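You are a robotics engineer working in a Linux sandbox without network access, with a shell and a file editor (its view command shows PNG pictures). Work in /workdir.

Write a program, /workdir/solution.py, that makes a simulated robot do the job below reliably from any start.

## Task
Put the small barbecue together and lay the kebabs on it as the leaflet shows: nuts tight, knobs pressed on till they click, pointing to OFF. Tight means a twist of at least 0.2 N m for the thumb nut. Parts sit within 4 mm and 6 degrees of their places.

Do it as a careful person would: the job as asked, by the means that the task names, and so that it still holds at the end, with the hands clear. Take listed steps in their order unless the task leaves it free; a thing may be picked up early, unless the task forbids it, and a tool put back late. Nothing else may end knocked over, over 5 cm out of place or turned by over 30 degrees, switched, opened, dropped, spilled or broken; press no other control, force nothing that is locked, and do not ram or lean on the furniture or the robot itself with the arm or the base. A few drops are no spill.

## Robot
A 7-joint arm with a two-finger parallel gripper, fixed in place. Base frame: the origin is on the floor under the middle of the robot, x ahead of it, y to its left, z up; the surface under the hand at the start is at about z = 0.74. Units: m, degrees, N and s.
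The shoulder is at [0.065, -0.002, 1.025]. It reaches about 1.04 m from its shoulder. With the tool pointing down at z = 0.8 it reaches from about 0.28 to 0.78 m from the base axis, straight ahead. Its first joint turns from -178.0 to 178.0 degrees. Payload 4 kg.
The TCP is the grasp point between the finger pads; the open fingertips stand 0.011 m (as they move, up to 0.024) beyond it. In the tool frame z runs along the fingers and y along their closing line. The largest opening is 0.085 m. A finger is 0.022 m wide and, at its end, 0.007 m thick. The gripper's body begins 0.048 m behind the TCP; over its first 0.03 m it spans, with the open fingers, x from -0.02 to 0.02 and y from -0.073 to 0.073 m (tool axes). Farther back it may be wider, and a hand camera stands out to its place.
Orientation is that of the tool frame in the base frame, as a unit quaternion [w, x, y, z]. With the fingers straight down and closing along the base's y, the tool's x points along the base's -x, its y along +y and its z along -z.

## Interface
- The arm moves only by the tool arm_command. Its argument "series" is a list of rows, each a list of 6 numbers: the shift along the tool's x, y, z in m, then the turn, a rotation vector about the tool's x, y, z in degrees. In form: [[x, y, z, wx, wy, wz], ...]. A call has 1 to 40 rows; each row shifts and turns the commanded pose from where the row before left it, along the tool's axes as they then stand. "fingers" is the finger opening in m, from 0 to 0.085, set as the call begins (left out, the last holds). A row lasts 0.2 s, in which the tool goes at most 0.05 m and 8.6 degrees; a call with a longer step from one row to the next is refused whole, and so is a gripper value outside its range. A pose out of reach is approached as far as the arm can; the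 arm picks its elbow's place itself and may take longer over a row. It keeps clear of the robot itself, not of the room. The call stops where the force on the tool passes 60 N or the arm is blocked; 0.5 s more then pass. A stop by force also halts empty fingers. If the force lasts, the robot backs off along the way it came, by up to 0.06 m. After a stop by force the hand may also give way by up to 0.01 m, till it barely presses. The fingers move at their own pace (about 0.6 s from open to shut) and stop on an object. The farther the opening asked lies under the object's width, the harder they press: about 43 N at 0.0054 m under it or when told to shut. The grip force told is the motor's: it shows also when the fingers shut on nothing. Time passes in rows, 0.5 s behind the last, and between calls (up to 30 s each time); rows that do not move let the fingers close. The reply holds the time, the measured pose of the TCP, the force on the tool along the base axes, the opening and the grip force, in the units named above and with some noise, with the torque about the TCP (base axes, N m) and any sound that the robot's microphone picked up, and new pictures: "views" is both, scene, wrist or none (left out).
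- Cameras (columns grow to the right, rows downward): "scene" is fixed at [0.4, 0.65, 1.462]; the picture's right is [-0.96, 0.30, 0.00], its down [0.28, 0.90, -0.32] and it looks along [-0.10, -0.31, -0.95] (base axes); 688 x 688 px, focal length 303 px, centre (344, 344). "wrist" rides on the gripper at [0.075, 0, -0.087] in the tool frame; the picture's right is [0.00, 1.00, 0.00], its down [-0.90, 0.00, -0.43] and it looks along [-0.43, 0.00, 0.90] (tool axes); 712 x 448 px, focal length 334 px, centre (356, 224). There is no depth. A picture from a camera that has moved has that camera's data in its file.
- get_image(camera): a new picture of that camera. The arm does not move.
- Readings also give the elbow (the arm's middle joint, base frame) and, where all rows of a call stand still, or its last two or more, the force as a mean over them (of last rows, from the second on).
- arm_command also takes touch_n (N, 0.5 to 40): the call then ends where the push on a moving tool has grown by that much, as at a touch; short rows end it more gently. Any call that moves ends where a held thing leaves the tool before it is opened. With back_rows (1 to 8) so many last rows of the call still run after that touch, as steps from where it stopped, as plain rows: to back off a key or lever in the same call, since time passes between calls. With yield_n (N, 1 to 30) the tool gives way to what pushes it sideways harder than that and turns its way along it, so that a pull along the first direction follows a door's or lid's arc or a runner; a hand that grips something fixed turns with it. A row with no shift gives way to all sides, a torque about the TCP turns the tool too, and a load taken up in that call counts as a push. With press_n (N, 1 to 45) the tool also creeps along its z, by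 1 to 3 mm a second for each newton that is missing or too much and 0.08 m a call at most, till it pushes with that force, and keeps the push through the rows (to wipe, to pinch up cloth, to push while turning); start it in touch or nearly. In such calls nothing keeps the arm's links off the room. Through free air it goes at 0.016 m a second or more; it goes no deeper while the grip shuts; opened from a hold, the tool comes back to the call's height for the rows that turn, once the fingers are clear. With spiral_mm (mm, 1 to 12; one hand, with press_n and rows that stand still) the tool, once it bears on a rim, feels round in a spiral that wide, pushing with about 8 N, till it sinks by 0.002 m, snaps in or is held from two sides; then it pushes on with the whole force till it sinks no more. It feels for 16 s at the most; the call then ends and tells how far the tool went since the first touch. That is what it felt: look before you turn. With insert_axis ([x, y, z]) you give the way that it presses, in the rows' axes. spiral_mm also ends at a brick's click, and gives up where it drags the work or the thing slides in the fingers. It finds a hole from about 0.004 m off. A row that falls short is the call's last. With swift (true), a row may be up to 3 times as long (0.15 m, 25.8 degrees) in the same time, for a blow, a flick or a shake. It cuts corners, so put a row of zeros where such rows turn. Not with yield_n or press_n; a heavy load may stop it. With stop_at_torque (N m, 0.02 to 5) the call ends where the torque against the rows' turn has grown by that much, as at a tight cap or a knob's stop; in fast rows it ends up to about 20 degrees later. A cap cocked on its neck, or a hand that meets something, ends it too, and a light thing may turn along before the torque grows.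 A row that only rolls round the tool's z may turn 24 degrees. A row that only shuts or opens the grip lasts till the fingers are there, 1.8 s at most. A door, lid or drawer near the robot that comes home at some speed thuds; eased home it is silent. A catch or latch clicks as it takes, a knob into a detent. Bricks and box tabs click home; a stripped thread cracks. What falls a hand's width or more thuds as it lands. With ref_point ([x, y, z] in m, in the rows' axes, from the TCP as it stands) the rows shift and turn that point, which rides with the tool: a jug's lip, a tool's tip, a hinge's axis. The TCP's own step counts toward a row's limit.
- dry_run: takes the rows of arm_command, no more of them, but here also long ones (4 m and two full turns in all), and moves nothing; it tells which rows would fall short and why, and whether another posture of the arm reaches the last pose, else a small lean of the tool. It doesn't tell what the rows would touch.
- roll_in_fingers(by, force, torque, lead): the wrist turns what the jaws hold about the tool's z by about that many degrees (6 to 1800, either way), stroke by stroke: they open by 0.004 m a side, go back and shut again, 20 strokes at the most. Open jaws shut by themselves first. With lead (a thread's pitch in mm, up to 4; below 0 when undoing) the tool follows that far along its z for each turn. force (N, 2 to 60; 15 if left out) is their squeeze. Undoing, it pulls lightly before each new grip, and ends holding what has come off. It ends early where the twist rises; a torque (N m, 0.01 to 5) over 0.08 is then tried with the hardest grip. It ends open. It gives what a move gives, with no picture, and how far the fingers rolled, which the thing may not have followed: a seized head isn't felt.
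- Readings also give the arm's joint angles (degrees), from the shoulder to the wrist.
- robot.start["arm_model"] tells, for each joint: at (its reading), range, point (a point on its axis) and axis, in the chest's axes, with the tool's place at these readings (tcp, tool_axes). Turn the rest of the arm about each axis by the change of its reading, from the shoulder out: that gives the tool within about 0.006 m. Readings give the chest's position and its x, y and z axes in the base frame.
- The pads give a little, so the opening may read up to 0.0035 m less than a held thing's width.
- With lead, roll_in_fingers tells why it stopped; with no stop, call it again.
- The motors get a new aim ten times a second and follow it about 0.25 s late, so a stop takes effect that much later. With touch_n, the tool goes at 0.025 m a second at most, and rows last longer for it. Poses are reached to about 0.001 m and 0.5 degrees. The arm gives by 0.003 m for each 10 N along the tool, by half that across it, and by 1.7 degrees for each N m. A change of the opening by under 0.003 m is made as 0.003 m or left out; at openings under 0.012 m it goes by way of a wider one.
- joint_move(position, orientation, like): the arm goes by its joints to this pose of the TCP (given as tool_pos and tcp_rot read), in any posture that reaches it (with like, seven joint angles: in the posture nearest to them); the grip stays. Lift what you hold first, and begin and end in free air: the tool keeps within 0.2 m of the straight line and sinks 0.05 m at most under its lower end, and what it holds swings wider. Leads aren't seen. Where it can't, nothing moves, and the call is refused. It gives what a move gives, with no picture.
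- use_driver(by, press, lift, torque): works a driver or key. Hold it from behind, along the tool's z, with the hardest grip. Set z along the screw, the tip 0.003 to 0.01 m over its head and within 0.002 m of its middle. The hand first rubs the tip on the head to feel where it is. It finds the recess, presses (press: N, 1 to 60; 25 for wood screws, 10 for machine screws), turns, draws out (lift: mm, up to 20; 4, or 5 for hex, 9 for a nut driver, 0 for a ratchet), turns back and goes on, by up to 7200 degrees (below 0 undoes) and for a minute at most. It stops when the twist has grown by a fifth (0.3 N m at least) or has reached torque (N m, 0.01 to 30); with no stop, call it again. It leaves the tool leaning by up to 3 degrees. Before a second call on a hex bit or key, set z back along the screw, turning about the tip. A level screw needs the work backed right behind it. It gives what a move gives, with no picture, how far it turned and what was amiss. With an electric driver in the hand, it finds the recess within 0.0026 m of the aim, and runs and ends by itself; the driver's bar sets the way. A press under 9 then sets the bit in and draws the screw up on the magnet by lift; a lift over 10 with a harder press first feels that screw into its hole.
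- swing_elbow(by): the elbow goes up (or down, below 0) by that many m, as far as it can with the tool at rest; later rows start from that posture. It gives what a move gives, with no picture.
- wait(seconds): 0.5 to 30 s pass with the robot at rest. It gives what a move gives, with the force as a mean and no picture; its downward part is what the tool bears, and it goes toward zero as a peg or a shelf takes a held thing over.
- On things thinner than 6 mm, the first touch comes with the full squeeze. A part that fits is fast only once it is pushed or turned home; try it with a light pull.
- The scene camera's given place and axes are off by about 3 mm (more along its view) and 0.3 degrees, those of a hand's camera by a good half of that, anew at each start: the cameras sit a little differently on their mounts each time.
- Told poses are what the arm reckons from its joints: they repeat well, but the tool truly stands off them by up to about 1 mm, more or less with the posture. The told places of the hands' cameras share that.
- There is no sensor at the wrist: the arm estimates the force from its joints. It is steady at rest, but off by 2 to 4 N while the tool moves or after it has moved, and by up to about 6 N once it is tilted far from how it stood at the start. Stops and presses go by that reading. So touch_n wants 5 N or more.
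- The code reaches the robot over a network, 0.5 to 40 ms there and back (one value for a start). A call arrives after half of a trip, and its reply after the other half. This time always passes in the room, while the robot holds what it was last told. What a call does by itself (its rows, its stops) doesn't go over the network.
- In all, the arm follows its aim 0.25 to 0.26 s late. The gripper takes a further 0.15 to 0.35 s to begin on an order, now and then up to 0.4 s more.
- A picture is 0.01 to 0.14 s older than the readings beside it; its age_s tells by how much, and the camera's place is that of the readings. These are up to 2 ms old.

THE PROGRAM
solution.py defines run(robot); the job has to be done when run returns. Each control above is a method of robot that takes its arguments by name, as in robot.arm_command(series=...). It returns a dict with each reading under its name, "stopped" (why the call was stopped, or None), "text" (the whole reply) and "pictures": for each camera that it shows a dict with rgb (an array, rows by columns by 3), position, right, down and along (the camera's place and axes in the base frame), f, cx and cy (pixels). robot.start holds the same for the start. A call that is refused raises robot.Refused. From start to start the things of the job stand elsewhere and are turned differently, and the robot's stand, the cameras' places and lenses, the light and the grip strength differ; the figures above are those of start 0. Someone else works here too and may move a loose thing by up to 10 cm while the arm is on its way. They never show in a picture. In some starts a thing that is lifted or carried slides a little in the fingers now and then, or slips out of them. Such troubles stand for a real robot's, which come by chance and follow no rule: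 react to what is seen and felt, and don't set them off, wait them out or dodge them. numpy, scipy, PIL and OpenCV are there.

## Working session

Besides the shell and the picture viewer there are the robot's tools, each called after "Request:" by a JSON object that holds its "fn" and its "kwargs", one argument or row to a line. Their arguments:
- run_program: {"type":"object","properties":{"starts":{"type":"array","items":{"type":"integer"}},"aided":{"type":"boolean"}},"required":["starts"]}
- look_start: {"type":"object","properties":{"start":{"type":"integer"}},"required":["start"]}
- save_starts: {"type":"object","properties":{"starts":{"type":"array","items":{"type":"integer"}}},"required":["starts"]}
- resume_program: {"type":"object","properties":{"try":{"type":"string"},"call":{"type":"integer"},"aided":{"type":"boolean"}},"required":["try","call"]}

Start 0 reads:
time: 0.0
tool_pos: [0.1859, 0.4208, 1.0732]
tcp_rot: [0.0, 0.0, 1.0, 0.0]
force: [0.0, 0.0, 0.0]
ft_torque: [0.0, 0.0, 0.0]
finger_gap: 0.0852
grip_force: 0.1
joint angles: [72.9, 17.7, -0.3, 80.2, 0.1, 82.1, 106.8]
elbow: [0.103, 0.1199, 1.4259]
chest position: [0.0001, 0.0, 1.025]
chest axes: [[1.0, 0.0004, 0.0], [-0.0004, 1.0, 0.0], [0.0, 0.0, 1.0]]
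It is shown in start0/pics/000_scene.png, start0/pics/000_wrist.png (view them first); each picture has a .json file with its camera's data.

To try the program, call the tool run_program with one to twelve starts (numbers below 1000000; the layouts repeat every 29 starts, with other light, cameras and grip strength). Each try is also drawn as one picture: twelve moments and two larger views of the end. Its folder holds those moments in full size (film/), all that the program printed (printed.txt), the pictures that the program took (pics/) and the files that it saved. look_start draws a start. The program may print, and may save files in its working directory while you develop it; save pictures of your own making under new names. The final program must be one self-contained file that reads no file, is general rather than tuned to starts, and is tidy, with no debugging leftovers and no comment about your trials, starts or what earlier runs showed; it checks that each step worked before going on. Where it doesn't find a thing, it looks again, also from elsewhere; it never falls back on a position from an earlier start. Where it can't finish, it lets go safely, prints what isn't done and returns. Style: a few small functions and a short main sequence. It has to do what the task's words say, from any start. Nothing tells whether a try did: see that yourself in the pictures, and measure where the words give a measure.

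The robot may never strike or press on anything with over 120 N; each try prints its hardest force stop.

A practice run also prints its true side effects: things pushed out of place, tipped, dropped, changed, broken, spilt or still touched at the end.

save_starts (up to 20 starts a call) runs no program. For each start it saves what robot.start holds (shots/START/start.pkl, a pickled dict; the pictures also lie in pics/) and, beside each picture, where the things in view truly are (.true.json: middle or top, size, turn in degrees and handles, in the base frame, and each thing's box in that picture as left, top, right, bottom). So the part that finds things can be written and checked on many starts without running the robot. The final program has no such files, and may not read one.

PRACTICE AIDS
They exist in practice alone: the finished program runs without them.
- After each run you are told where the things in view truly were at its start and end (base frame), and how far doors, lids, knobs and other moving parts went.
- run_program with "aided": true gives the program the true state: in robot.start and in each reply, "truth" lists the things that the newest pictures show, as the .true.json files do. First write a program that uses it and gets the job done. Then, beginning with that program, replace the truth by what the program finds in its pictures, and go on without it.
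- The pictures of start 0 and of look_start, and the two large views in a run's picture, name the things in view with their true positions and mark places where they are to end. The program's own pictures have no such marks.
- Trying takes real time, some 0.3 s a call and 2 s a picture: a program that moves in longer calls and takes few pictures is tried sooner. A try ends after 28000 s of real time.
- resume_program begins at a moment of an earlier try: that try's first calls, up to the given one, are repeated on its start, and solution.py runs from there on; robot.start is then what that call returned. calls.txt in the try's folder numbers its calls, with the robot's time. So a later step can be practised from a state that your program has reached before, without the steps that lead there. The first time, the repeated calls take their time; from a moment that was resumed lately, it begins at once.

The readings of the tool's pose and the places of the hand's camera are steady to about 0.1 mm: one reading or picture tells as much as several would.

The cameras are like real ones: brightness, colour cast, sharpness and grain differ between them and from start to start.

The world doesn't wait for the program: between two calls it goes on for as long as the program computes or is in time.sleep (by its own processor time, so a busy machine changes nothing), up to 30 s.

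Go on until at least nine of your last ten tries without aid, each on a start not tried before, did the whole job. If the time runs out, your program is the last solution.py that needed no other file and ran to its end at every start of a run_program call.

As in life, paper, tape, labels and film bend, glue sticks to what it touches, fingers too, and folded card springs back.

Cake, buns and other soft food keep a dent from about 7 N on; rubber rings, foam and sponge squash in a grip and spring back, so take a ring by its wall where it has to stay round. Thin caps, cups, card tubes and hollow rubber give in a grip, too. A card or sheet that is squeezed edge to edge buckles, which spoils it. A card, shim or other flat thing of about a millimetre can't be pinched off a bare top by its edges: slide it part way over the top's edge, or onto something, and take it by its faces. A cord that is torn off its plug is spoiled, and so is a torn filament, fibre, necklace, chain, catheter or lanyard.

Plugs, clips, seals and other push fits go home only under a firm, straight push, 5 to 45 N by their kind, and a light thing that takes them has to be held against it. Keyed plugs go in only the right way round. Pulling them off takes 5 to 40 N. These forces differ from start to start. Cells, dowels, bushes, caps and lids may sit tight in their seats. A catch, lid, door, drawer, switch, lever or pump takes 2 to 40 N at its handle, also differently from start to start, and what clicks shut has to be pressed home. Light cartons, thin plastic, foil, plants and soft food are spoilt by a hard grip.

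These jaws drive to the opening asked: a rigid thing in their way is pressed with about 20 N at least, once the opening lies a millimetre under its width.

```bash
cd /workdir; ls -laR . | head -50; cat start0/pics/*.json; nproc; free -g
```

```text
.:
total 16
drwxr-xr-x  4 agent agent 4096 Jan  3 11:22 .
drwxr-xr-x 22 root  root  4096 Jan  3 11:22 ..
drwxr-xr-x  2 agent agent 4096 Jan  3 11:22 pics
drwxr-xr-x  3 agent agent 4096 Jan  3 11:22 start0

./pics:
total 8
drwxr-xr-x 2 agent agent 4096 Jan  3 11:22 .
drwxr-xr-x 4 agent agent 4096 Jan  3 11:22 ..

./start0:
total 12
drwxr-xr-x 3 agent agent 4096 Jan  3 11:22 .
drwxr-xr-x 4 agent agent 4096 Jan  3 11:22 ..
drwxr-xr-x 2 agent agent 4096 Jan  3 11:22 pics

./start0/pics:
total 1016
drwxr-xr-x 2 agent agent   4096 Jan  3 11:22 .
drwxr-xr-x 3 agent agent   4096 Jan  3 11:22 ..
-rw-r--r-- 1 agent agent    190 Jan  1  1970 000_scene.json
-rw-r--r-- 1 agent agent 597913 Jan  1  1970 000_scene.png
-rw-r--r-- 1 agent agent    192 Jan  1  1970 000_wrist.json
-rw-r--r-- 1 agent agent 423467 Jan  1  1970 000_wrist.png
{"position": [0.4, 0.65, 1.462], "right": [-0.9551, 0.2964, 0.0], "down": [0.2807, 0.9044, -0.3213], "along": [-0.0952, -0.3068, -0.947], "f": 302.6, "cx": 344.0, "cy": 344.0, "age_s": 0.03}{"position": [0.1105, 0.4209, 1.1612], "right": [-0.001, 1.0, 0.0011], "down": [0.902, 0.0004, 0.4316], "along": [0.4316, 0.0014, -0.902], "f": 333.9, "cx": 356.0, "cy": 224.0, "age_s": 0.023}2
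               total        used        free      shared  buff/cache   available
Mem:               3           0           3           0           0           3
Swap:              0           0           0
```

View /workdir/start0/pics/000_scene.png

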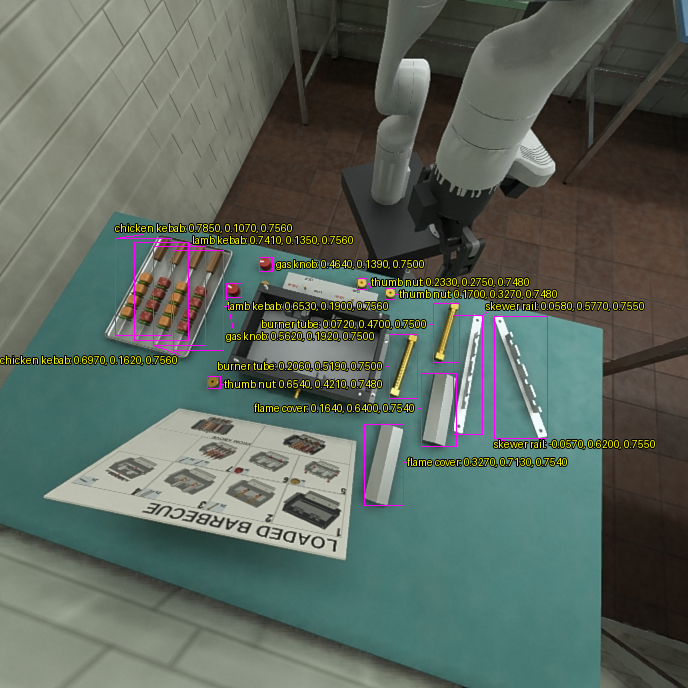

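View /workdir/start0/pics/000_wrist.png

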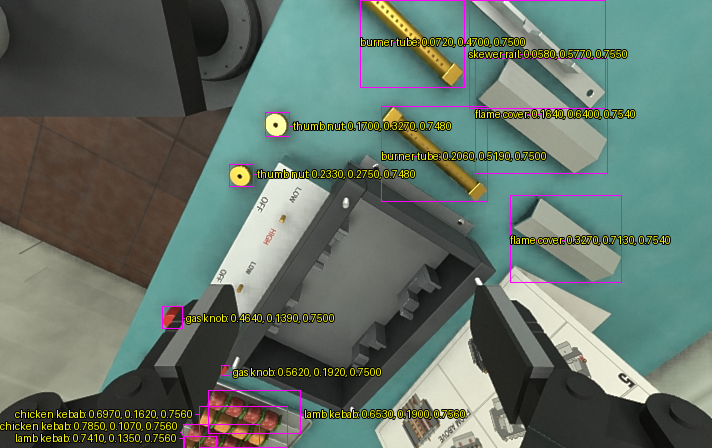

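Request:
{"fn": "save_starts", "kwargs": {
  "starts": [0,1,2,3,4,5,6,7,8,9,10,11,12,13,14,15,16,17,18,19]
}}

```text
shots/0: start.pkl, pics/000_scene.true.json, pics/000_wrist.true.json
shots/1: start.pkl, pics/000_scene.true.json, pics/000_wrist.true.json
shots/2: start.pkl, pics/000_scene.true.json, pics/000_wrist.true.json
shots/3: start.pkl, pics/000_scene.true.json, pics/000_wrist.true.json
shots/4: start.pkl, pics/000_scene.true.json, pics/000_wrist.true.json
shots/5: start.pkl, pics/000_scene.true.json, pics/000_wrist.true.json
shots/6: start.pkl, pics/000_scene.true.json, pics/000_wrist.true.json
shots/7: start.pkl, pics/000_scene.true.json, pics/000_wrist.true.json
shots/8: start.pkl, pics/000_scene.true.json, pics/000_wrist.true.json
shots/9: start.pkl, pics/000_scene.true.json, pics/000_wrist.true.json
shots/10: start.pkl, pics/000_scene.true.json, pics/000_wrist.true.json
shots/11: start.pkl, pics/000_scene.true.json, pics/000_wrist.true.json
shots/12: start.pkl, pics/000_scene.true.json, pics/000_wrist.true.json
shots/13: start.pkl, pics/000_scene.true.json, pics/000_wrist.true.json
shots/14: start.pkl, pics/000_scene.true.json, pics/000_wrist.true.json
shots/15: start.pkl, pics/000_scene.true.json, pics/000_wrist.true.json
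shots/16: start.pkl, pics/000_scene.true.json, pics/000_wrist.true.json
shots/17: start.pkl, pics/000_scene.true.json, pics/000_wrist.true.json
shots/18: start.pkl, pics/000_scene.true.json, pics/000_wrist.true.json
shots/19: start.pkl, pics/000_scene.true.json, pics/000_wrist.true.json
```

```bash
cd /workdir; ls -R shots | head -30; cat shots/0/pics/*scene*.true.json; python3 -c "
import pickle
d=pickle.load(open('shots/0/start.pkl','rb'))
for k,v in d.items():
    if k!='pictures': print(k,v)
"; python3 -V; pip list 2>/dev/null
```

```text
shots:
0
1
10
11
12
13
14
15
16
17
18
19
2
3
4
5
6
7
8
9

shots/0:
pics
start.pkl

shots/0/pics:
000_scene.json
000_scene.png
000_scene.true.json
{"time_s": 0.0, "things": [{"name": "burner tube", "centre": [0.206, 0.519, 0.75], "size": [0.02, 0.159, 0.02], "yaw": 141.0, "tilt": 0, "foot_top_z": [0.74, 0.76], "box": [389, 334, 417, 398]}, {"name": "flame cover", "centre": [0.164, 0.64, 0.754], "size": [0.05, 0.159, 0.027], "yaw": -33.0, "tilt": 0, "foot_top_z": [0.74, 0.767], "box": [421, 373, 456, 446]}, {"name": "burner tube", "centre": [0.072, 0.47, 0.75], "size": [0.02, 0.159, 0.02], "yaw": -38.0, "tilt": 0, "foot_top_z": [0.74, 0.76], "box": [433, 303, 459, 362]}, {"name": "flame cover", "centre": [0.327, 0.713, 0.754], "size": [0.05, 0.159, 0.027], "yaw": -33.0, "tilt": 0, "foot_top_z": [0.74, 0.767], "box": [364, 424, 403, 505]}, {"name": "skewer rail", "centre": [-0.057, 0.62, 0.755], "size": [0.304, 0.022, 0.03], "yaw": -97.0, "tilt": 0, "foot_top_z": [0.74, 0.77], "box": [494, 316, 547, 438]}, {"name": "skewer rail", "centre": [0.058, 0.577, 0.755], "size": [0.304, 0.022, 0.03], "yaw": 56.0, "tilt": 0, "foot_top_z": [0.74, 0.77], "box": [453, 315, 482, 434]}, {"name": "lamb kebab", "centre": [0.741, 0.135, 0.756], "size":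 [0.026, 0.292, 0.024], "yaw": -32.0, "tilt": 0, "foot_top_z": [0.744, 0.768], "box": [134, 242, 188, 340]}, {"name": "lamb kebab", "centre": [0.653, 0.19, 0.756], "size": [0.026, 0.292, 0.024], "yaw": -32.0, "tilt": 0, "foot_top_z": [0.744, 0.768], "box": [173, 250, 223, 350]}, {"name": "chicken kebab", "centre": [0.785, 0.107, 0.756], "size": [0.026, 0.292, 0.024], "yaw": -32.0, "tilt": 0, "foot_top_z": [0.744, 0.768], "box": [115, 238, 171, 335]}, {"name": "chicken kebab", "centre": [0.697, 0.162, 0.756], "size": [0.026, 0.292, 0.024], "yaw": -32.0, "tilt": 0, "foot_top_z": [0.744, 0.768], "box": [153, 246, 205, 345]}, {"name": "gas knob", "centre": [0.464, 0.139, 0.75], "size": [0.032, 0.032, 0.021], "yaw": 65.0, "tilt": 0, "foot_top_z": [0.74, 0.761], "box": [259, 257, 272, 271]}, {"name": "gas knob", "centre": [0.562, 0.192, 0.75], "size": [0.032, 0.032, 0.021], "yaw": 38.0, "tilt": 0, "foot_top_z": [0.74, 0.761], "box": [226, 283, 241, 297]}, {"name": "thumb nut", "centre": [0.17, 0.327, 0.748], "size": [0.026, 0.026, 0.016], "yaw": 79.0, "tilt": 0, "foot_top_z": [0.74, 0.756], "box": [385, 288, 395, 299]}, {"name": "thumb nut", "centre": [0.233, 0.275, 0.748], "size": [0.026, 0.026, 0.016], "yaw": -122.0, "tilt": 0, "foot_top_z": [0.74, 0.756], "box": [357, 278, 367, 289]}, {"name": "thumb nut", "centre": [0.654, 0.421, 0.748], "size": [0.026, 0.026, 0.016], "yaw": -16.0, "tilt": 0, "foot_top_z": [0.74, 0.756], "box": [207, 376, 220, 388]}]}stopped None
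text time: 0.0
tool_pos: [0.1859, 0.4208, 1.0732]
tcp_rot: [0.0, 0.0, 1.0, 0.0]
force: [0.0, 0.0, 0.0]
ft_torque: [0.0, 0.0, 0.0]
finger_gap: 0.0852
grip_force: 0.1
joint angles: [72.9, 17.7, -0.3, 80.2, 0.1, 82.1, 106.8]
elbow: [0.103, 0.1199, 1.4259]
chest position: [0.0001, 0.0, 1.025]
chest axes: [[1.0, 0.0004, 0.0], [-0.0004, 1.0, 0.0], [0.0, 0.0, 1.0]]
time 0.0
tool_pos [0.1859, 0.4208, 1.0732]
tcp_rot [0.0, 0.0, 1.0, 0.0]
force [0.0, 0.0, 0.0]
ft_torque [0.0, 0.0, 0.0]
finger_gap 0.0852
grip_force 0.1
joint angles [72.9, 17.7, -0.3, 80.2, 0.1, 82.1, 106.8]
elbow [0.103, 0.1199, 1.4259]
chest position [0.0001, 0.0, 1.025]
chest axes [[1.0, 0.0004, 0.0], [-0.0004, 1.0, 0.0], [0.0, 0.0, 1.0]]
arm_model {'at': [72.94, 17.66, -0.29, 80.23, 0.09, 82.09, 106.76], 'range': [[-175.0, 175.0], [-126.0, 126.0], [-175.0, 175.0], [2.0, 145.0], [-175.0, 175.0], [-117.0, 117.0], [-175.0, 175.0]], 'point': [[0.06, 0.0, -0.1284], [0.0651, -0.0016, 0.0], [0.09, 0.0576, 0.2005], [0.1026, 0.1204, 0.4009], [0.1561, 0.32, 0.3723], [0.1862, 0.4205, 0.3578], [0.186, 0.4206, 0.1903]], 'axis': [[0.0, 0.0, 1.0], [-0.956, 0.2934, 0.0], [-0.089, -0.2901, -0.9529], [-0.9574, 0.2888, 0.0015], [-0.2859, -0.9484, 0.1372], [-0.9575, 0.2886, -0.0001], [-0.0002, -0.0003, 1.0]], 'slides': [False, False, False, False, False, False, False], 'tcp': [0.1861, 0.4206, 0.0483], 'tool_axes': [[-1.0, 0.0003, -0.0002], [0.0003, 1.0, 0.0003], [0.0002, 0.0003, -1.0]]}
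Python 3.13.15
```

Request:
{"fn": "save_starts", "kwargs": {
  "starts": [20,21,22,23,24,25,26,27,28]
}}

```text
shots/20: start.pkl, pics/000_scene.true.json, pics/000_wrist.true.json
shots/21: start.pkl, pics/000_scene.true.json, pics/000_wrist.true.json
shots/22: start.pkl, pics/000_scene.true.json, pics/000_wrist.true.json
shots/23: start.pkl, pics/000_scene.true.json, pics/000_wrist.true.json
shots/24: start.pkl, pics/000_scene.true.json, pics/000_wrist.true.json
shots/25: start.pkl, pics/000_scene.true.json, pics/000_wrist.true.json
shots/26: start.pkl, pics/000_scene.true.json, pics/000_wrist.true.json
shots/27: start.pkl, pics/000_scene.true.json, pics/000_wrist.true.json
shots/28: start.pkl, pics/000_scene.true.json, pics/000_wrist.true.json
```

```bash
cd /workdir; python3 -c "
import numpy, scipy, cv2, PIL; print(numpy.__version__, scipy.__version__, cv2.__version__, PIL.__version__)
import importlib
for m in ['torch','sklearn','matplotlib','numba','skimage','mujoco']:
    try: importlib.import_module(m); print(m,'ok')
    except Exception as e: print(m,'no')
"; which gcc g++ cc; mkdir -p v; python3 -c "
import cv2, numpy as np
for g in range(5):
    ims=[cv2.imread(f'shots/{i}/pics/000_scene.png') for i in range(4*g,4*g+4)]
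    print([i.shape for i in ims])
    cv2.imwrite(f'v/sc{g}.png',np.vstack([np.hstack(ims[:2]),np.hstack(ims[2:])]))
"
```

```text
2.3.5 1.16.1 4.12.0 12.3.0
torch no
sklearn no
matplotlib no
numba no
skimage no
mujoco ok
[(688, 688, 3), (688, 688, 3), (688, 688, 3), (688, 688, 3)]
[(688, 688, 3), (688, 688, 3), (688, 688, 3), (688, 688, 3)]
[(688, 688, 3), (688, 688, 3), (688, 688, 3), (688, 688, 3)]
[(688, 688, 3), (688, 688, 3), (688, 688, 3), (688, 688, 3)]
[(688, 688, 3), (688, 688, 3), (688, 688, 3), (688, 688, 3)]which: no gcc in (/usr/local/sbin:/usr/local/bin:/usr/sbin:/usr/bin:/sbin:/bin)
which: no g++ in (/usr/local/sbin:/usr/local/bin:/usr/sbin:/usr/bin:/sbin:/bin)
which: no cc in (/usr/local/sbin:/usr/local/bin:/usr/sbin:/usr/bin:/sbin:/bin)
```

View /workdir/v/sc0.png

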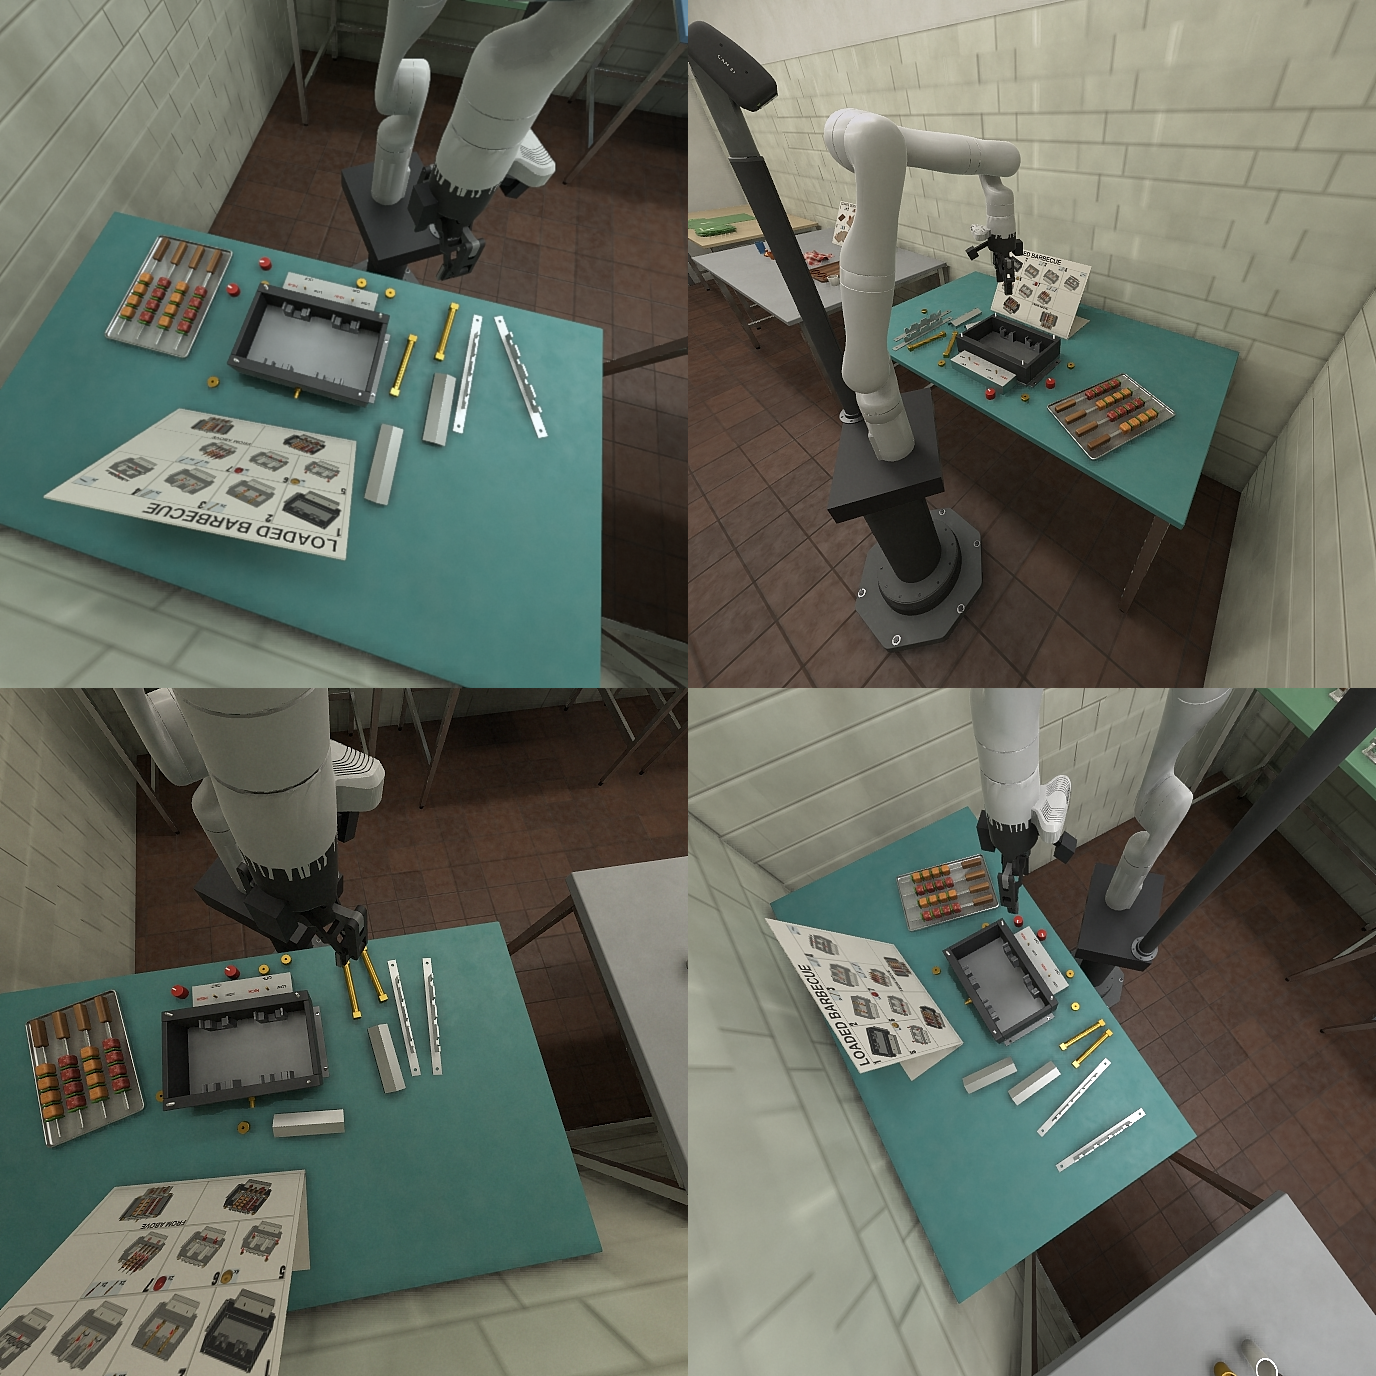

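View /workdir/v/sc1.png

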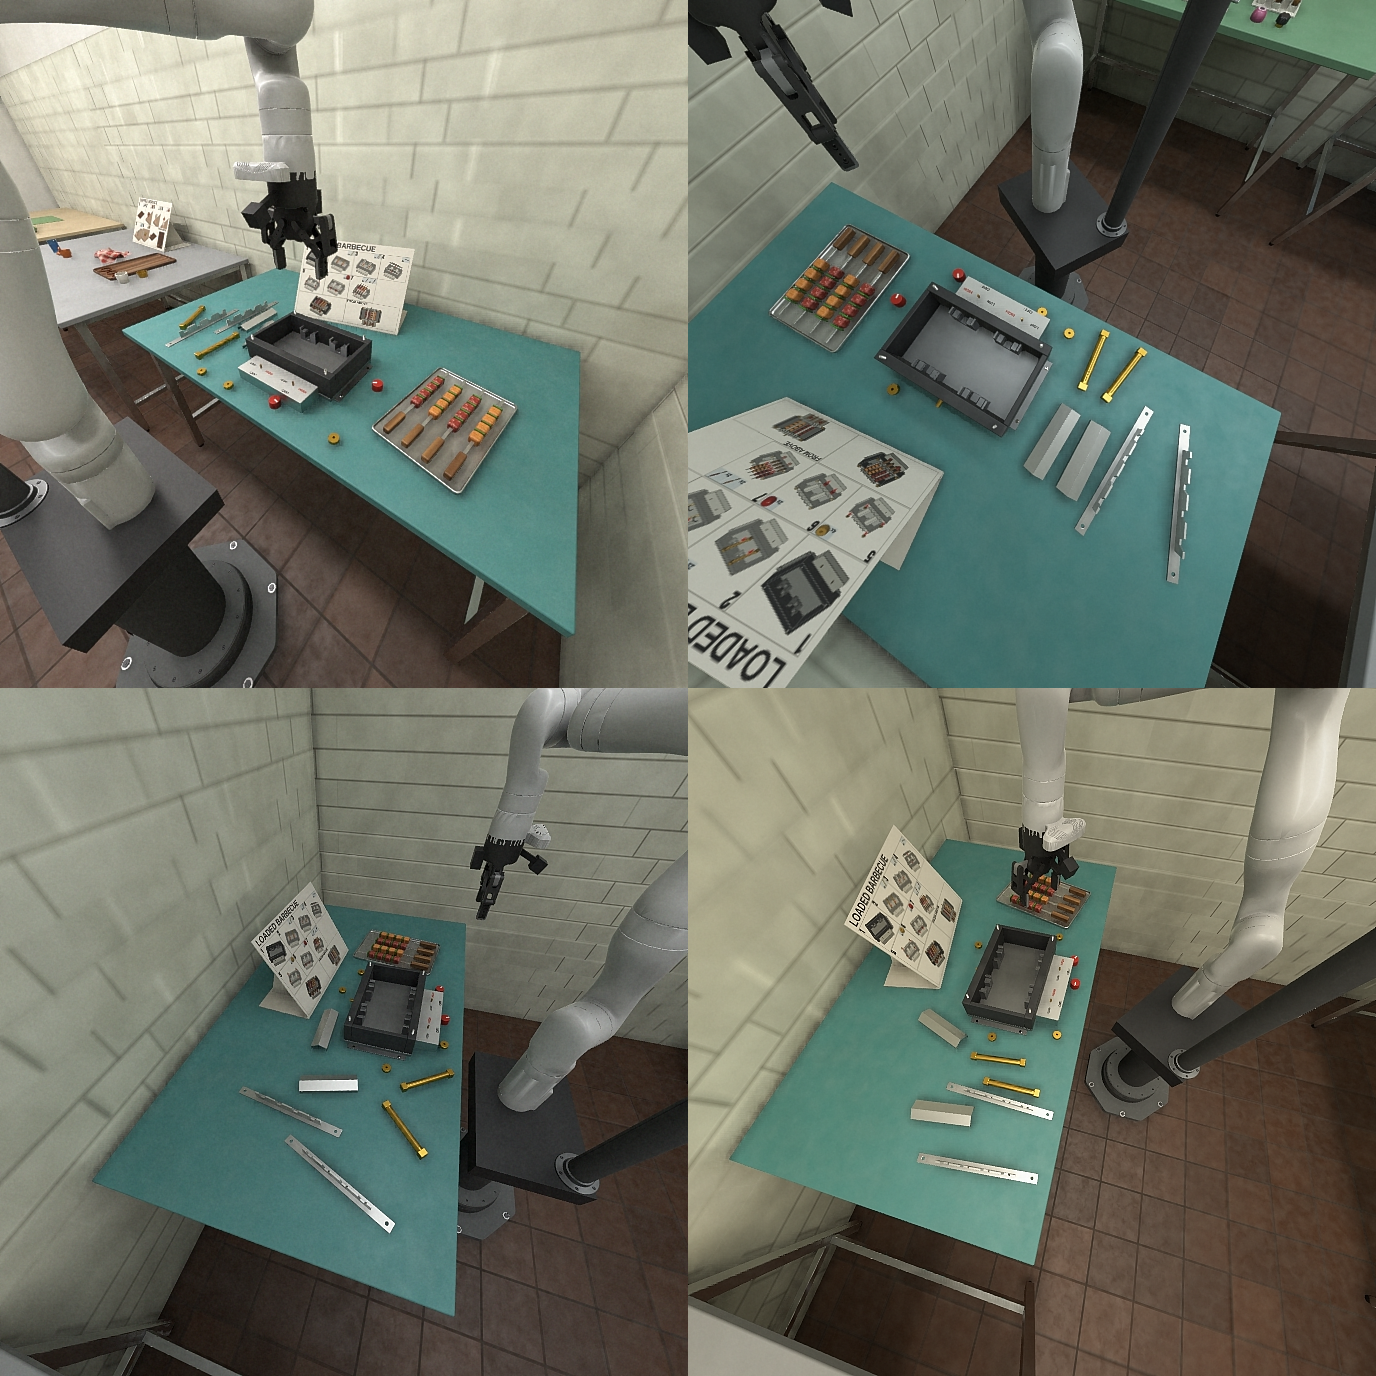

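```bash
cd /workdir; python3 -c "
import pickle, json, numpy as np
from collections import Counter
for i in range(29):
    d=pickle.load(open(f'shots/{i}/start.pkl','rb'))
    t=json.load(open(f'shots/{i}/pics/000_scene.true.json'))['things']
    c=Counter(x['name'] for x in t)
    sc=d['pictures']['scene']; w=d['pictures']['wrist']
    print(i,d['tool_pos'],d['tcp_rot'],d['chest position'],np.round(sc['position'],2),round(sc['f']),round(w['f']),w['rgb'].shape,list(c.values()), min(x['foot_top_z'][0] for x in t), d['arm_model']['point'][0])
print(Counter((x['name'],tuple(x['size'])) for i in range(29) for x in json.load(open(f'shots/{i}/pics/000_scene.true.json'))['things']))
"
```

```text
0 [0.1859, 0.4208, 1.0732] [0.0, 0.0, 1.0, 0.0] [0.0001, 0.0, 1.025] [0.4  0.65 1.46] 303 334 (448, 712, 3) [2, 2, 2, 2, 2, 2, 3] 0.74 [0.06, 0.0, -0.1284]
1 [0.4223, 0.1823, 1.0846] [0.0, 0.0, 1.0, 0.0] [0.0001, 0.0002, 1.0248] [ 0.22 -0.65  1.46] 322 334 (448, 712, 3) [2, 2, 2, 2, 2, 2, 3] 0.74 [0.06, 0.0, -0.1284]
2 [0.2667, 0.374, 1.0227] [-0.001, 0.0, 1.0, 0.0] [0.0003, 0.0001, 1.0249] [0.4 0.5 1.3] 231 334 (448, 712, 3) [2, 2, 2, 2, 2, 2, 4] 0.74 [0.06, 0.0, -0.1284]
3 [0.3275, 0.3059, 1.0576] [0.0, 0.001, 1.0, 0.0] [0.0001, -0.0002, 1.0246] [0.22 0.65 1.46] 231 334 (448, 712, 3) [2, 2, 2, 2, 2, 2, 4] 0.74 [0.06, 0.0, -0.1284]
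4 [0.4275, -0.1694, 1.119] [0.0, 0.0, 1.0, 0.0] [-0.0001, -0.0001, 1.0247] [ 0.05 -0.5   1.3 ] 282 334 (448, 712, 3) [2, 2, 2, 2, 2, 2, 3] 0.74 [0.06, 0.0, -0.1284]
5 [0.4541, 0.0731, 1.0835] [0.0, 0.0, 1.0, 0.0] [-0.0001, -0.0001, 1.0249] [0.4 0.5 1.3] 231 334 (448, 712, 3) [2, 2, 2, 2, 2, 2, 4] 0.74 [0.06, 0.0, -0.1284]
6 [0.2706, -0.2615, 1.12] [0.0, 0.0, 1.0, 0.0] [0.0, 0.0002, 1.0248] [0.4  0.5  1.46] 292 334 (448, 712, 3) [2, 2, 2, 2, 2, 2, 4] 0.74 [0.06, 0.0, -0.1284]
7 [0.4633, 0.2836, 1.0436] [0.0, 0.0, 1.0, 0.0] [-0.0, -0.0, 1.0248] [0.05 0.65 1.46] 259 334 (448, 712, 3) [2, 2, 2, 2, 2, 2, 4] 0.74 [0.06, 0.0, -0.1284]
8 [0.4204, -0.1398, 1.1154] [0.0, 0.0, 1.0, 0.0] [-0.0001, -0.0001, 1.0248] [0.05 0.5  1.46] 301 334 (448, 712, 3) [2, 2, 2, 2, 2, 2, 4] 0.74 [0.06, 0.0, -0.1284]
9 [0.3008, 0.3253, 1.0494] [0.0, 0.0, 1.0, 0.0] [0.0, 0.0001, 1.0248] [0.4  0.65 1.3 ] 231 334 (448, 712, 3) [2, 2, 2, 2, 2, 2, 4] 0.74 [0.06, 0.0, -0.1284]
10 [0.3496, -0.2988, 1.0484] [-0.001, -0.001, 1.0, 0.0] [0.0, -0.0, 1.0249] [ 0.4  -0.65  1.3 ] 295 334 (448, 712, 3) [2, 2, 2, 2, 2, 2, 4] 0.74 [0.06, 0.0, -0.1284]
11 [0.3798, -0.2594, 1.1306] [0.0, 0.0, 1.0, 0.0] [-0.0001, -0.0001, 1.0249] [0.4  0.5  1.46] 275 334 (448, 712, 3) [2, 2, 2, 2, 2, 2, 4] 0.74 [0.06, 0.0, -0.1284]
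12 [0.4292, -0.1971, 1.0593] [0.0, 0.0, 1.0, 0.0] [-0.0001, 0.0002, 1.0249] [ 0.4  -0.5   1.46] 262 334 (448, 712, 3) [2, 2, 2, 2, 2, 2, 3] 0.74 [0.06, 0.0, -0.1284]
13 [0.4597, -0.0107, 1.0917] [0.0, 0.0, 1.0, 0.0] [0.0, 0.0, 1.025] [ 0.4  -0.65  1.46] 291 334 (448, 712, 3) [2, 2, 2, 2, 2, 2, 4] 0.74 [0.06, 0.0, -0.1284]
14 [0.4867, -0.2227, 1.0297] [0.0, 0.0, 1.0, 0.0] [-0.0001, -0.0, 1.0249] [0.05 0.5  1.46] 283 334 (448, 712, 3) [2, 2, 2, 2, 2, 2, 4] 0.74 [0.06, 0.0, -0.1284]
15 [0.4268, -0.0051, 1.0715] [0.001, 0.0, 1.0, 0.0] [0.0, 0.0001, 1.0249] [0.22 0.5  1.46] 231 334 (448, 712, 3) [2, 2, 2, 2, 2, 2, 4] 0.74 [0.06, 0.0, -0.1284]
16 [0.2442, -0.2862, 1.1165] [0.0, 0.0, 1.0, 0.0] [-0.0002, -0.0, 1.0249] [ 0.4  -0.5   1.46] 231 334 (448, 712, 3) [2, 2, 2, 2, 2, 2, 4] 0.74 [0.06, 0.0, -0.1284]
17 [0.4492, -0.09, 1.1092] [0.0, 0.0, 1.0, 0.0] [-0.0002, -0.0001, 1.0246] [0.05 0.5  1.46] 259 334 (448, 712, 3) [2, 2, 2, 2, 2, 2, 4] 0.74 [0.06, 0.0, -0.1284]
18 [0.4381, 0.1403, 1.0449] [0.0, 0.0, 1.0, 0.0] [0.0001, -0.0001, 1.0246] [0.4  0.65 1.46] 256 334 (448, 712, 3) [2, 2, 2, 2, 2, 2, 4] 0.74 [0.06, 0.0, -0.1284]
19 [0.4806, 0.1148, 1.0691] [0.0, 0.0, 1.0, 0.0] [0.0, -0.0, 1.0248] [0.22 0.65 1.46] 314 334 (448, 712, 3) [2, 2, 2, 2, 2, 2, 4] 0.74 [0.06, 0.0, -0.1284]
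20 [0.1639, -0.4525, 1.0401] [0.0, -0.001, 1.0, 0.0] [0.0002, 0.0, 1.0249] [ 0.22 -0.65  1.46] 309 334 (448, 712, 3) [2, 2, 2, 2, 2, 2, 4] 0.74 [0.06, 0.0, -0.1284]
21 [0.2008, 0.4138, 1.0411] [0.0, 0.0, 1.0, 0.0] [-0.0001, -0.0, 1.0246] [0.4  0.5  1.46] 258 334 (448, 712, 3) [2, 2, 2, 2, 2, 2, 4] 0.74 [0.06, 0.0, -0.1284]
22 [0.4422, 0.3162, 1.0551] [-0.001, 0.0, 1.0, 0.001] [0.0, -0.0002, 1.0248] [ 0.4  -0.5   1.46] 286 334 (448, 712, 3) [2, 2, 2, 2, 2, 2, 4] 0.74 [0.06, 0.0, -0.1284]
23 [0.4485, -0.1012, 1.0804] [0.0, 0.0, 1.0, 0.0] [-0.0, -0.0002, 1.0248] [ 0.4  -0.65  1.46] 336 334 (448, 712, 3) [2, 2, 2, 2, 2, 2, 4] 0.74 [0.06, 0.0, -0.1284]
24 [0.3561, 0.2724, 1.0309] [0.0, 0.0, 1.0, 0.0] [-0.0001, 0.0, 1.0248] [ 0.4  -0.65  1.46] 344 334 (448, 712, 3) [2, 2, 2, 2, 2, 2, 4] 0.74 [0.06, 0.0, -0.1284]
25 [0.3491, 0.2989, 1.0773] [0.0, 0.0, 1.0, 0.0] [0.0001, -0.0001, 1.0247] [0.4  0.65 1.46] 309 334 (448, 712, 3) [2, 2, 2, 2, 2, 2, 4] 0.74 [0.06, 0.0, -0.1284]
26 [0.4572, 0.2938, 1.0451] [0.0, 0.0, 1.0, 0.0] [-0.0, -0.0001, 1.0247] [0.05 0.5  1.46] 352 334 (448, 712, 3) [2, 2, 2, 2, 2, 2, 4] 0.74 [0.06, 0.0, -0.1284]
27 [0.507, 0.0503, 1.0499] [-0.001, -0.001, 1.0, 0.0] [-0.0, 0.0001, 1.0248] [ 0.4  -0.65  1.3 ] 274 334 (448, 712, 3) [2, 2, 2, 2, 2, 2, 4] 0.74 [0.06, 0.0, -0.1284]
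28 [0.4095, 0.1428, 1.1173] [0.001, 0.001, 1.0, 0.0] [-0.0001, -0.0001, 1.0248] [0.05 0.5  1.46] 231 334 (448, 712, 3) [2, 2, 2, 2, 2, 2, 4] 0.74 [0.06, 0.0, -0.1284]
Counter({('thumb nut', (0.026, 0.026, 0.016)): 112, ('burner tube', (0.02, 0.159, 0.02)): 58, ('flame cover', (0.05, 0.159, 0.027)): 58, ('skewer rail', (0.304, 0.022, 0.03)): 58, ('lamb kebab', (0.026, 0.292, 0.024)): 58, ('chicken kebab', (0.026, 0.292, 0.024)): 58, ('gas knob', (0.032, 0.032, 0.021)): 58})
```

```bash
cd /workdir; cat > tl.py <<'E'
import pickle, json, numpy as np, cv2
def load(i):
    d=pickle.load(open(f'/workdir/shots/{i}/start.pkl','rb'))
    t=json.load(open(f'/workdir/shots/{i}/pics/000_scene.true.json'))['things']
    return d,t
def proj(p,P):
    d=np.asarray(P,float)-np.asarray(p['position'])
    z=d@np.asarray(p['along'])
    return np.stack([p['cx']+p['f']*(d@np.asarray(p['right']))/z,p['cy']+p['f']*(d@np.asarray(p['down']))/z],-1)
def ortho(p,x0,x1,y0,y1,z,res):
    xs=np.arange(x1,x0,-res); ys=np.arange(y1,y0,-res)
    X,Y=np.meshgrid(xs,ys,indexing='ij')
    uv=proj(p,np.stack([X,Y,np.full_like(X,z)],-1)).astype(np.float32)
    return cv2.remap(p['rgb'],uv[...,0]-.5,uv[...,1]-.5,cv2.INTER_CUBIC)
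E
python3 -c "
from tl import *
ims=[]
for i in range(29):
    d,t=load(i)
    im=ortho(d['pictures']['scene'],-0.3,1.1,-0.95,0.95,0.75,0.004)[...,::-1].copy()
    f=lambda x,y:(int((0.95-y)/0.004),int((1.1-x)/0.004))
    cv2.circle(im,f(0.06,0),5,(0,0,255),-1)
    cv2.circle(im,f(0.06,0),int(.72/.004),(0,0,255),1)
    cv2.circle(im,f(0.06,0),int(.22/.004),(0,0,255),1)
    cv2.putText(im,str(i),(5,25),0,1,(0,255,255),2)
    ims.append(im)
ims.append(ims[0]*0)
cv2.imwrite('v/lay0.png',np.vstack([np.hstack(ims[k:k+3]) for k in range(0,15,3)]))
cv2.imwrite('v/lay1.png',np.vstack([np.hstack(ims[k:k+3]) for k in range(15,30,3)]))
for i in range(29):
    d,t=load(i)
    r={}
    for x in t: r.setdefault(x['name'][:5],[]).append(int(1000*np.hypot(x['centre'][0]-.06,x['centre'][1])))
    print(i,r)
"
```

```text
0 {'burne': [539, 470], 'flame': [648, 761], 'skewe': [630, 577], 'lamb ': [694, 622], 'chick': [732, 657], 'gas k': [427, 537], 'thumb': [345, 324, 728]}
1 {'burne': [502, 480], 'flame': [687, 651], 'skewe': [648, 581], 'lamb ': [622, 594], 'chick': [642, 605], 'gas k': [492, 303], 'thumb': [356, 607, 386]}
2 {'burne': [442, 431], 'flame': [621, 677], 'skewe': [623, 572], 'lamb ': [653, 567], 'chick': [699, 610], 'gas k': [284, 370], 'thumb': [281, 273, 662, 613]}
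3 {'burne': [541, 507], 'flame': [695, 743], 'skewe': [693, 799], 'lamb ': [609, 578], 'chick': [631, 591], 'gas k': [360, 305], 'thumb': [335, 427, 673, 472]}
4 {'burne': [498, 709], 'flame': [670, 571], 'skewe': [642, 709], 'lamb ': [711, 664], 'chick': [738, 686], 'gas k': [337, 592], 'thumb': [318, 363, 413]}
5 {'burne': [556, 502], 'flame': [716, 674], 'skewe': [835, 744], 'lamb ': [640, 584], 'chick': [672, 610], 'gas k': [356, 519], 'thumb': [428, 370, 590, 676]}
6 {'burne': [330, 235], 'flame': [508, 575], 'skewe': [527, 613], 'lamb ': [736, 662], 'chick': [777, 698], 'gas k': [437, 306], 'thumb': [231, 352, 661, 633]}
7 {'burne': [614, 622], 'flame': [805, 774], 'skewe': [786, 660], 'lamb ': [679, 649], 'chick': [699, 663], 'gas k': [390, 361], 'thumb': [626, 434, 729, 485]}
8 {'burne': [492, 373], 'flame': [640, 568], 'skewe': [610, 568], 'lamb ': [718, 636], 'chick': [762, 676], 'gas k': [287, 391], 'thumb': [293, 627, 434, 615]}
9 {'burne': [563, 424], 'flame': [612, 644], 'skewe': [671, 576], 'lamb ': [652, 557], 'chick': [701, 604], 'gas k': [373, 322], 'thumb': [437, 278, 704, 661]}
10 {'burne': [376, 478], 'flame': [671, 682], 'skewe': [759, 675], 'lamb ': [604, 560], 'chick': [632, 580], 'gas k': [326, 374], 'thumb': [412, 305, 669, 582]}
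11 {'burne': [373, 340], 'flame': [563, 668], 'skewe': [657, 606], 'lamb ': [775, 683], 'chick': [823, 729], 'gas k': [489, 717], 'thumb': [347, 518, 350, 687]}
12 {'burne': [573, 572], 'flame': [731, 812], 'skewe': [793, 683], 'lamb ': [586, 537], 'chick': [617, 560], 'gas k': [365, 604], 'thumb': [468, 679, 728]}
13 {'burne': [409, 347], 'flame': [650, 573], 'skewe': [675, 658], 'lamb ': [684, 622], 'chick': [720, 652], 'gas k': [729, 628], 'thumb': [273, 490, 636, 379]}
14 {'burne': [419, 365], 'flame': [565, 600], 'skewe': [664, 521], 'lamb ': [757, 675], 'chick': [801, 715], 'gas k': [413, 502], 'thumb': [462, 256, 385, 681]}
15 {'burne': [493, 449], 'flame': [656, 589], 'skewe': [745, 655], 'lamb ': [650, 591], 'chick': [683, 619], 'gas k': [328, 408], 'thumb': [348, 288, 380, 814]}
16 {'burne': [558, 414], 'flame': [586, 542], 'skewe': [592, 669], 'lamb ': [555, 488], 'chick': [594, 520], 'gas k': [247, 221], 'thumb': [339, 267, 233, 617]}
17 {'burne': [468, 365], 'flame': [604, 588], 'skewe': [668, 573], 'lamb ': [691, 618], 'chick': [731, 654], 'gas k': [394, 446], 'thumb': [411, 287, 700, 663]}
18 {'burne': [598, 506], 'flame': [700, 717], 'skewe': [700, 599], 'lamb ': [695, 661], 'chick': [718, 676], 'gas k': [658, 349], 'thumb': [383, 352, 740, 437]}
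19 {'burne': [680, 513], 'flame': [709, 740], 'skewe': [699, 698], 'lamb ': [667, 601], 'chick': [704, 633], 'gas k': [366, 467], 'thumb': [597, 534, 709, 386]}
20 {'burne': [425, 418], 'flame': [599, 567], 'skewe': [566, 538], 'lamb ': [700, 642], 'chick': [732, 669], 'gas k': [326, 267], 'thumb': [236, 337, 477, 669]}
21 {'burne': [552, 512], 'flame': [699, 713], 'skewe': [764, 708], 'lamb ': [646, 599], 'chick': [674, 621], 'gas k': [386, 326], 'thumb': [415, 492, 508, 597]}
22 {'burne': [453, 418], 'flame': [679, 584], 'skewe': [618, 578], 'lamb ': [621, 565], 'chick': [653, 591], 'gas k': [645, 651], 'thumb': [357, 743, 350, 767]}
23 {'burne': [457, 772], 'flame': [659, 672], 'skewe': [633, 720], 'lamb ': [737, 648], 'chick': [783, 692], 'gas k': [358, 479], 'thumb': [325, 354, 398, 618]}
24 {'burne': [486, 344], 'flame': [645, 695], 'skewe': [670, 652], 'lamb ': [756, 692], 'chick': [791, 723], 'gas k': [350, 504], 'thumb': [619, 396, 642, 415]}
25 {'burne': [536, 811], 'flame': [715, 692], 'skewe': [740, 714], 'lamb ': [647, 614], 'chick': [669, 629], 'gas k': [338, 669], 'thumb': [376, 407, 689, 602]}
26 {'burne': [688, 659], 'flame': [904, 692], 'skewe': [899, 855], 'lamb ': [687, 644], 'chick': [713, 663], 'gas k': [489, 661], 'thumb': [491, 551, 428, 453]}
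27 {'burne': [468, 536], 'flame': [763, 668], 'skewe': [669, 702], 'lamb ': [699, 616], 'chick': [743, 657], 'gas k': [361, 412], 'thumb': [328, 425, 693, 729]}
28 {'burne': [508, 469], 'flame': [700, 688], 'skewe': [741, 617], 'lamb ': [754, 699], 'chick': [785, 725], 'gas k': [512, 368], 'thumb': [382, 576, 657, 360]}
```

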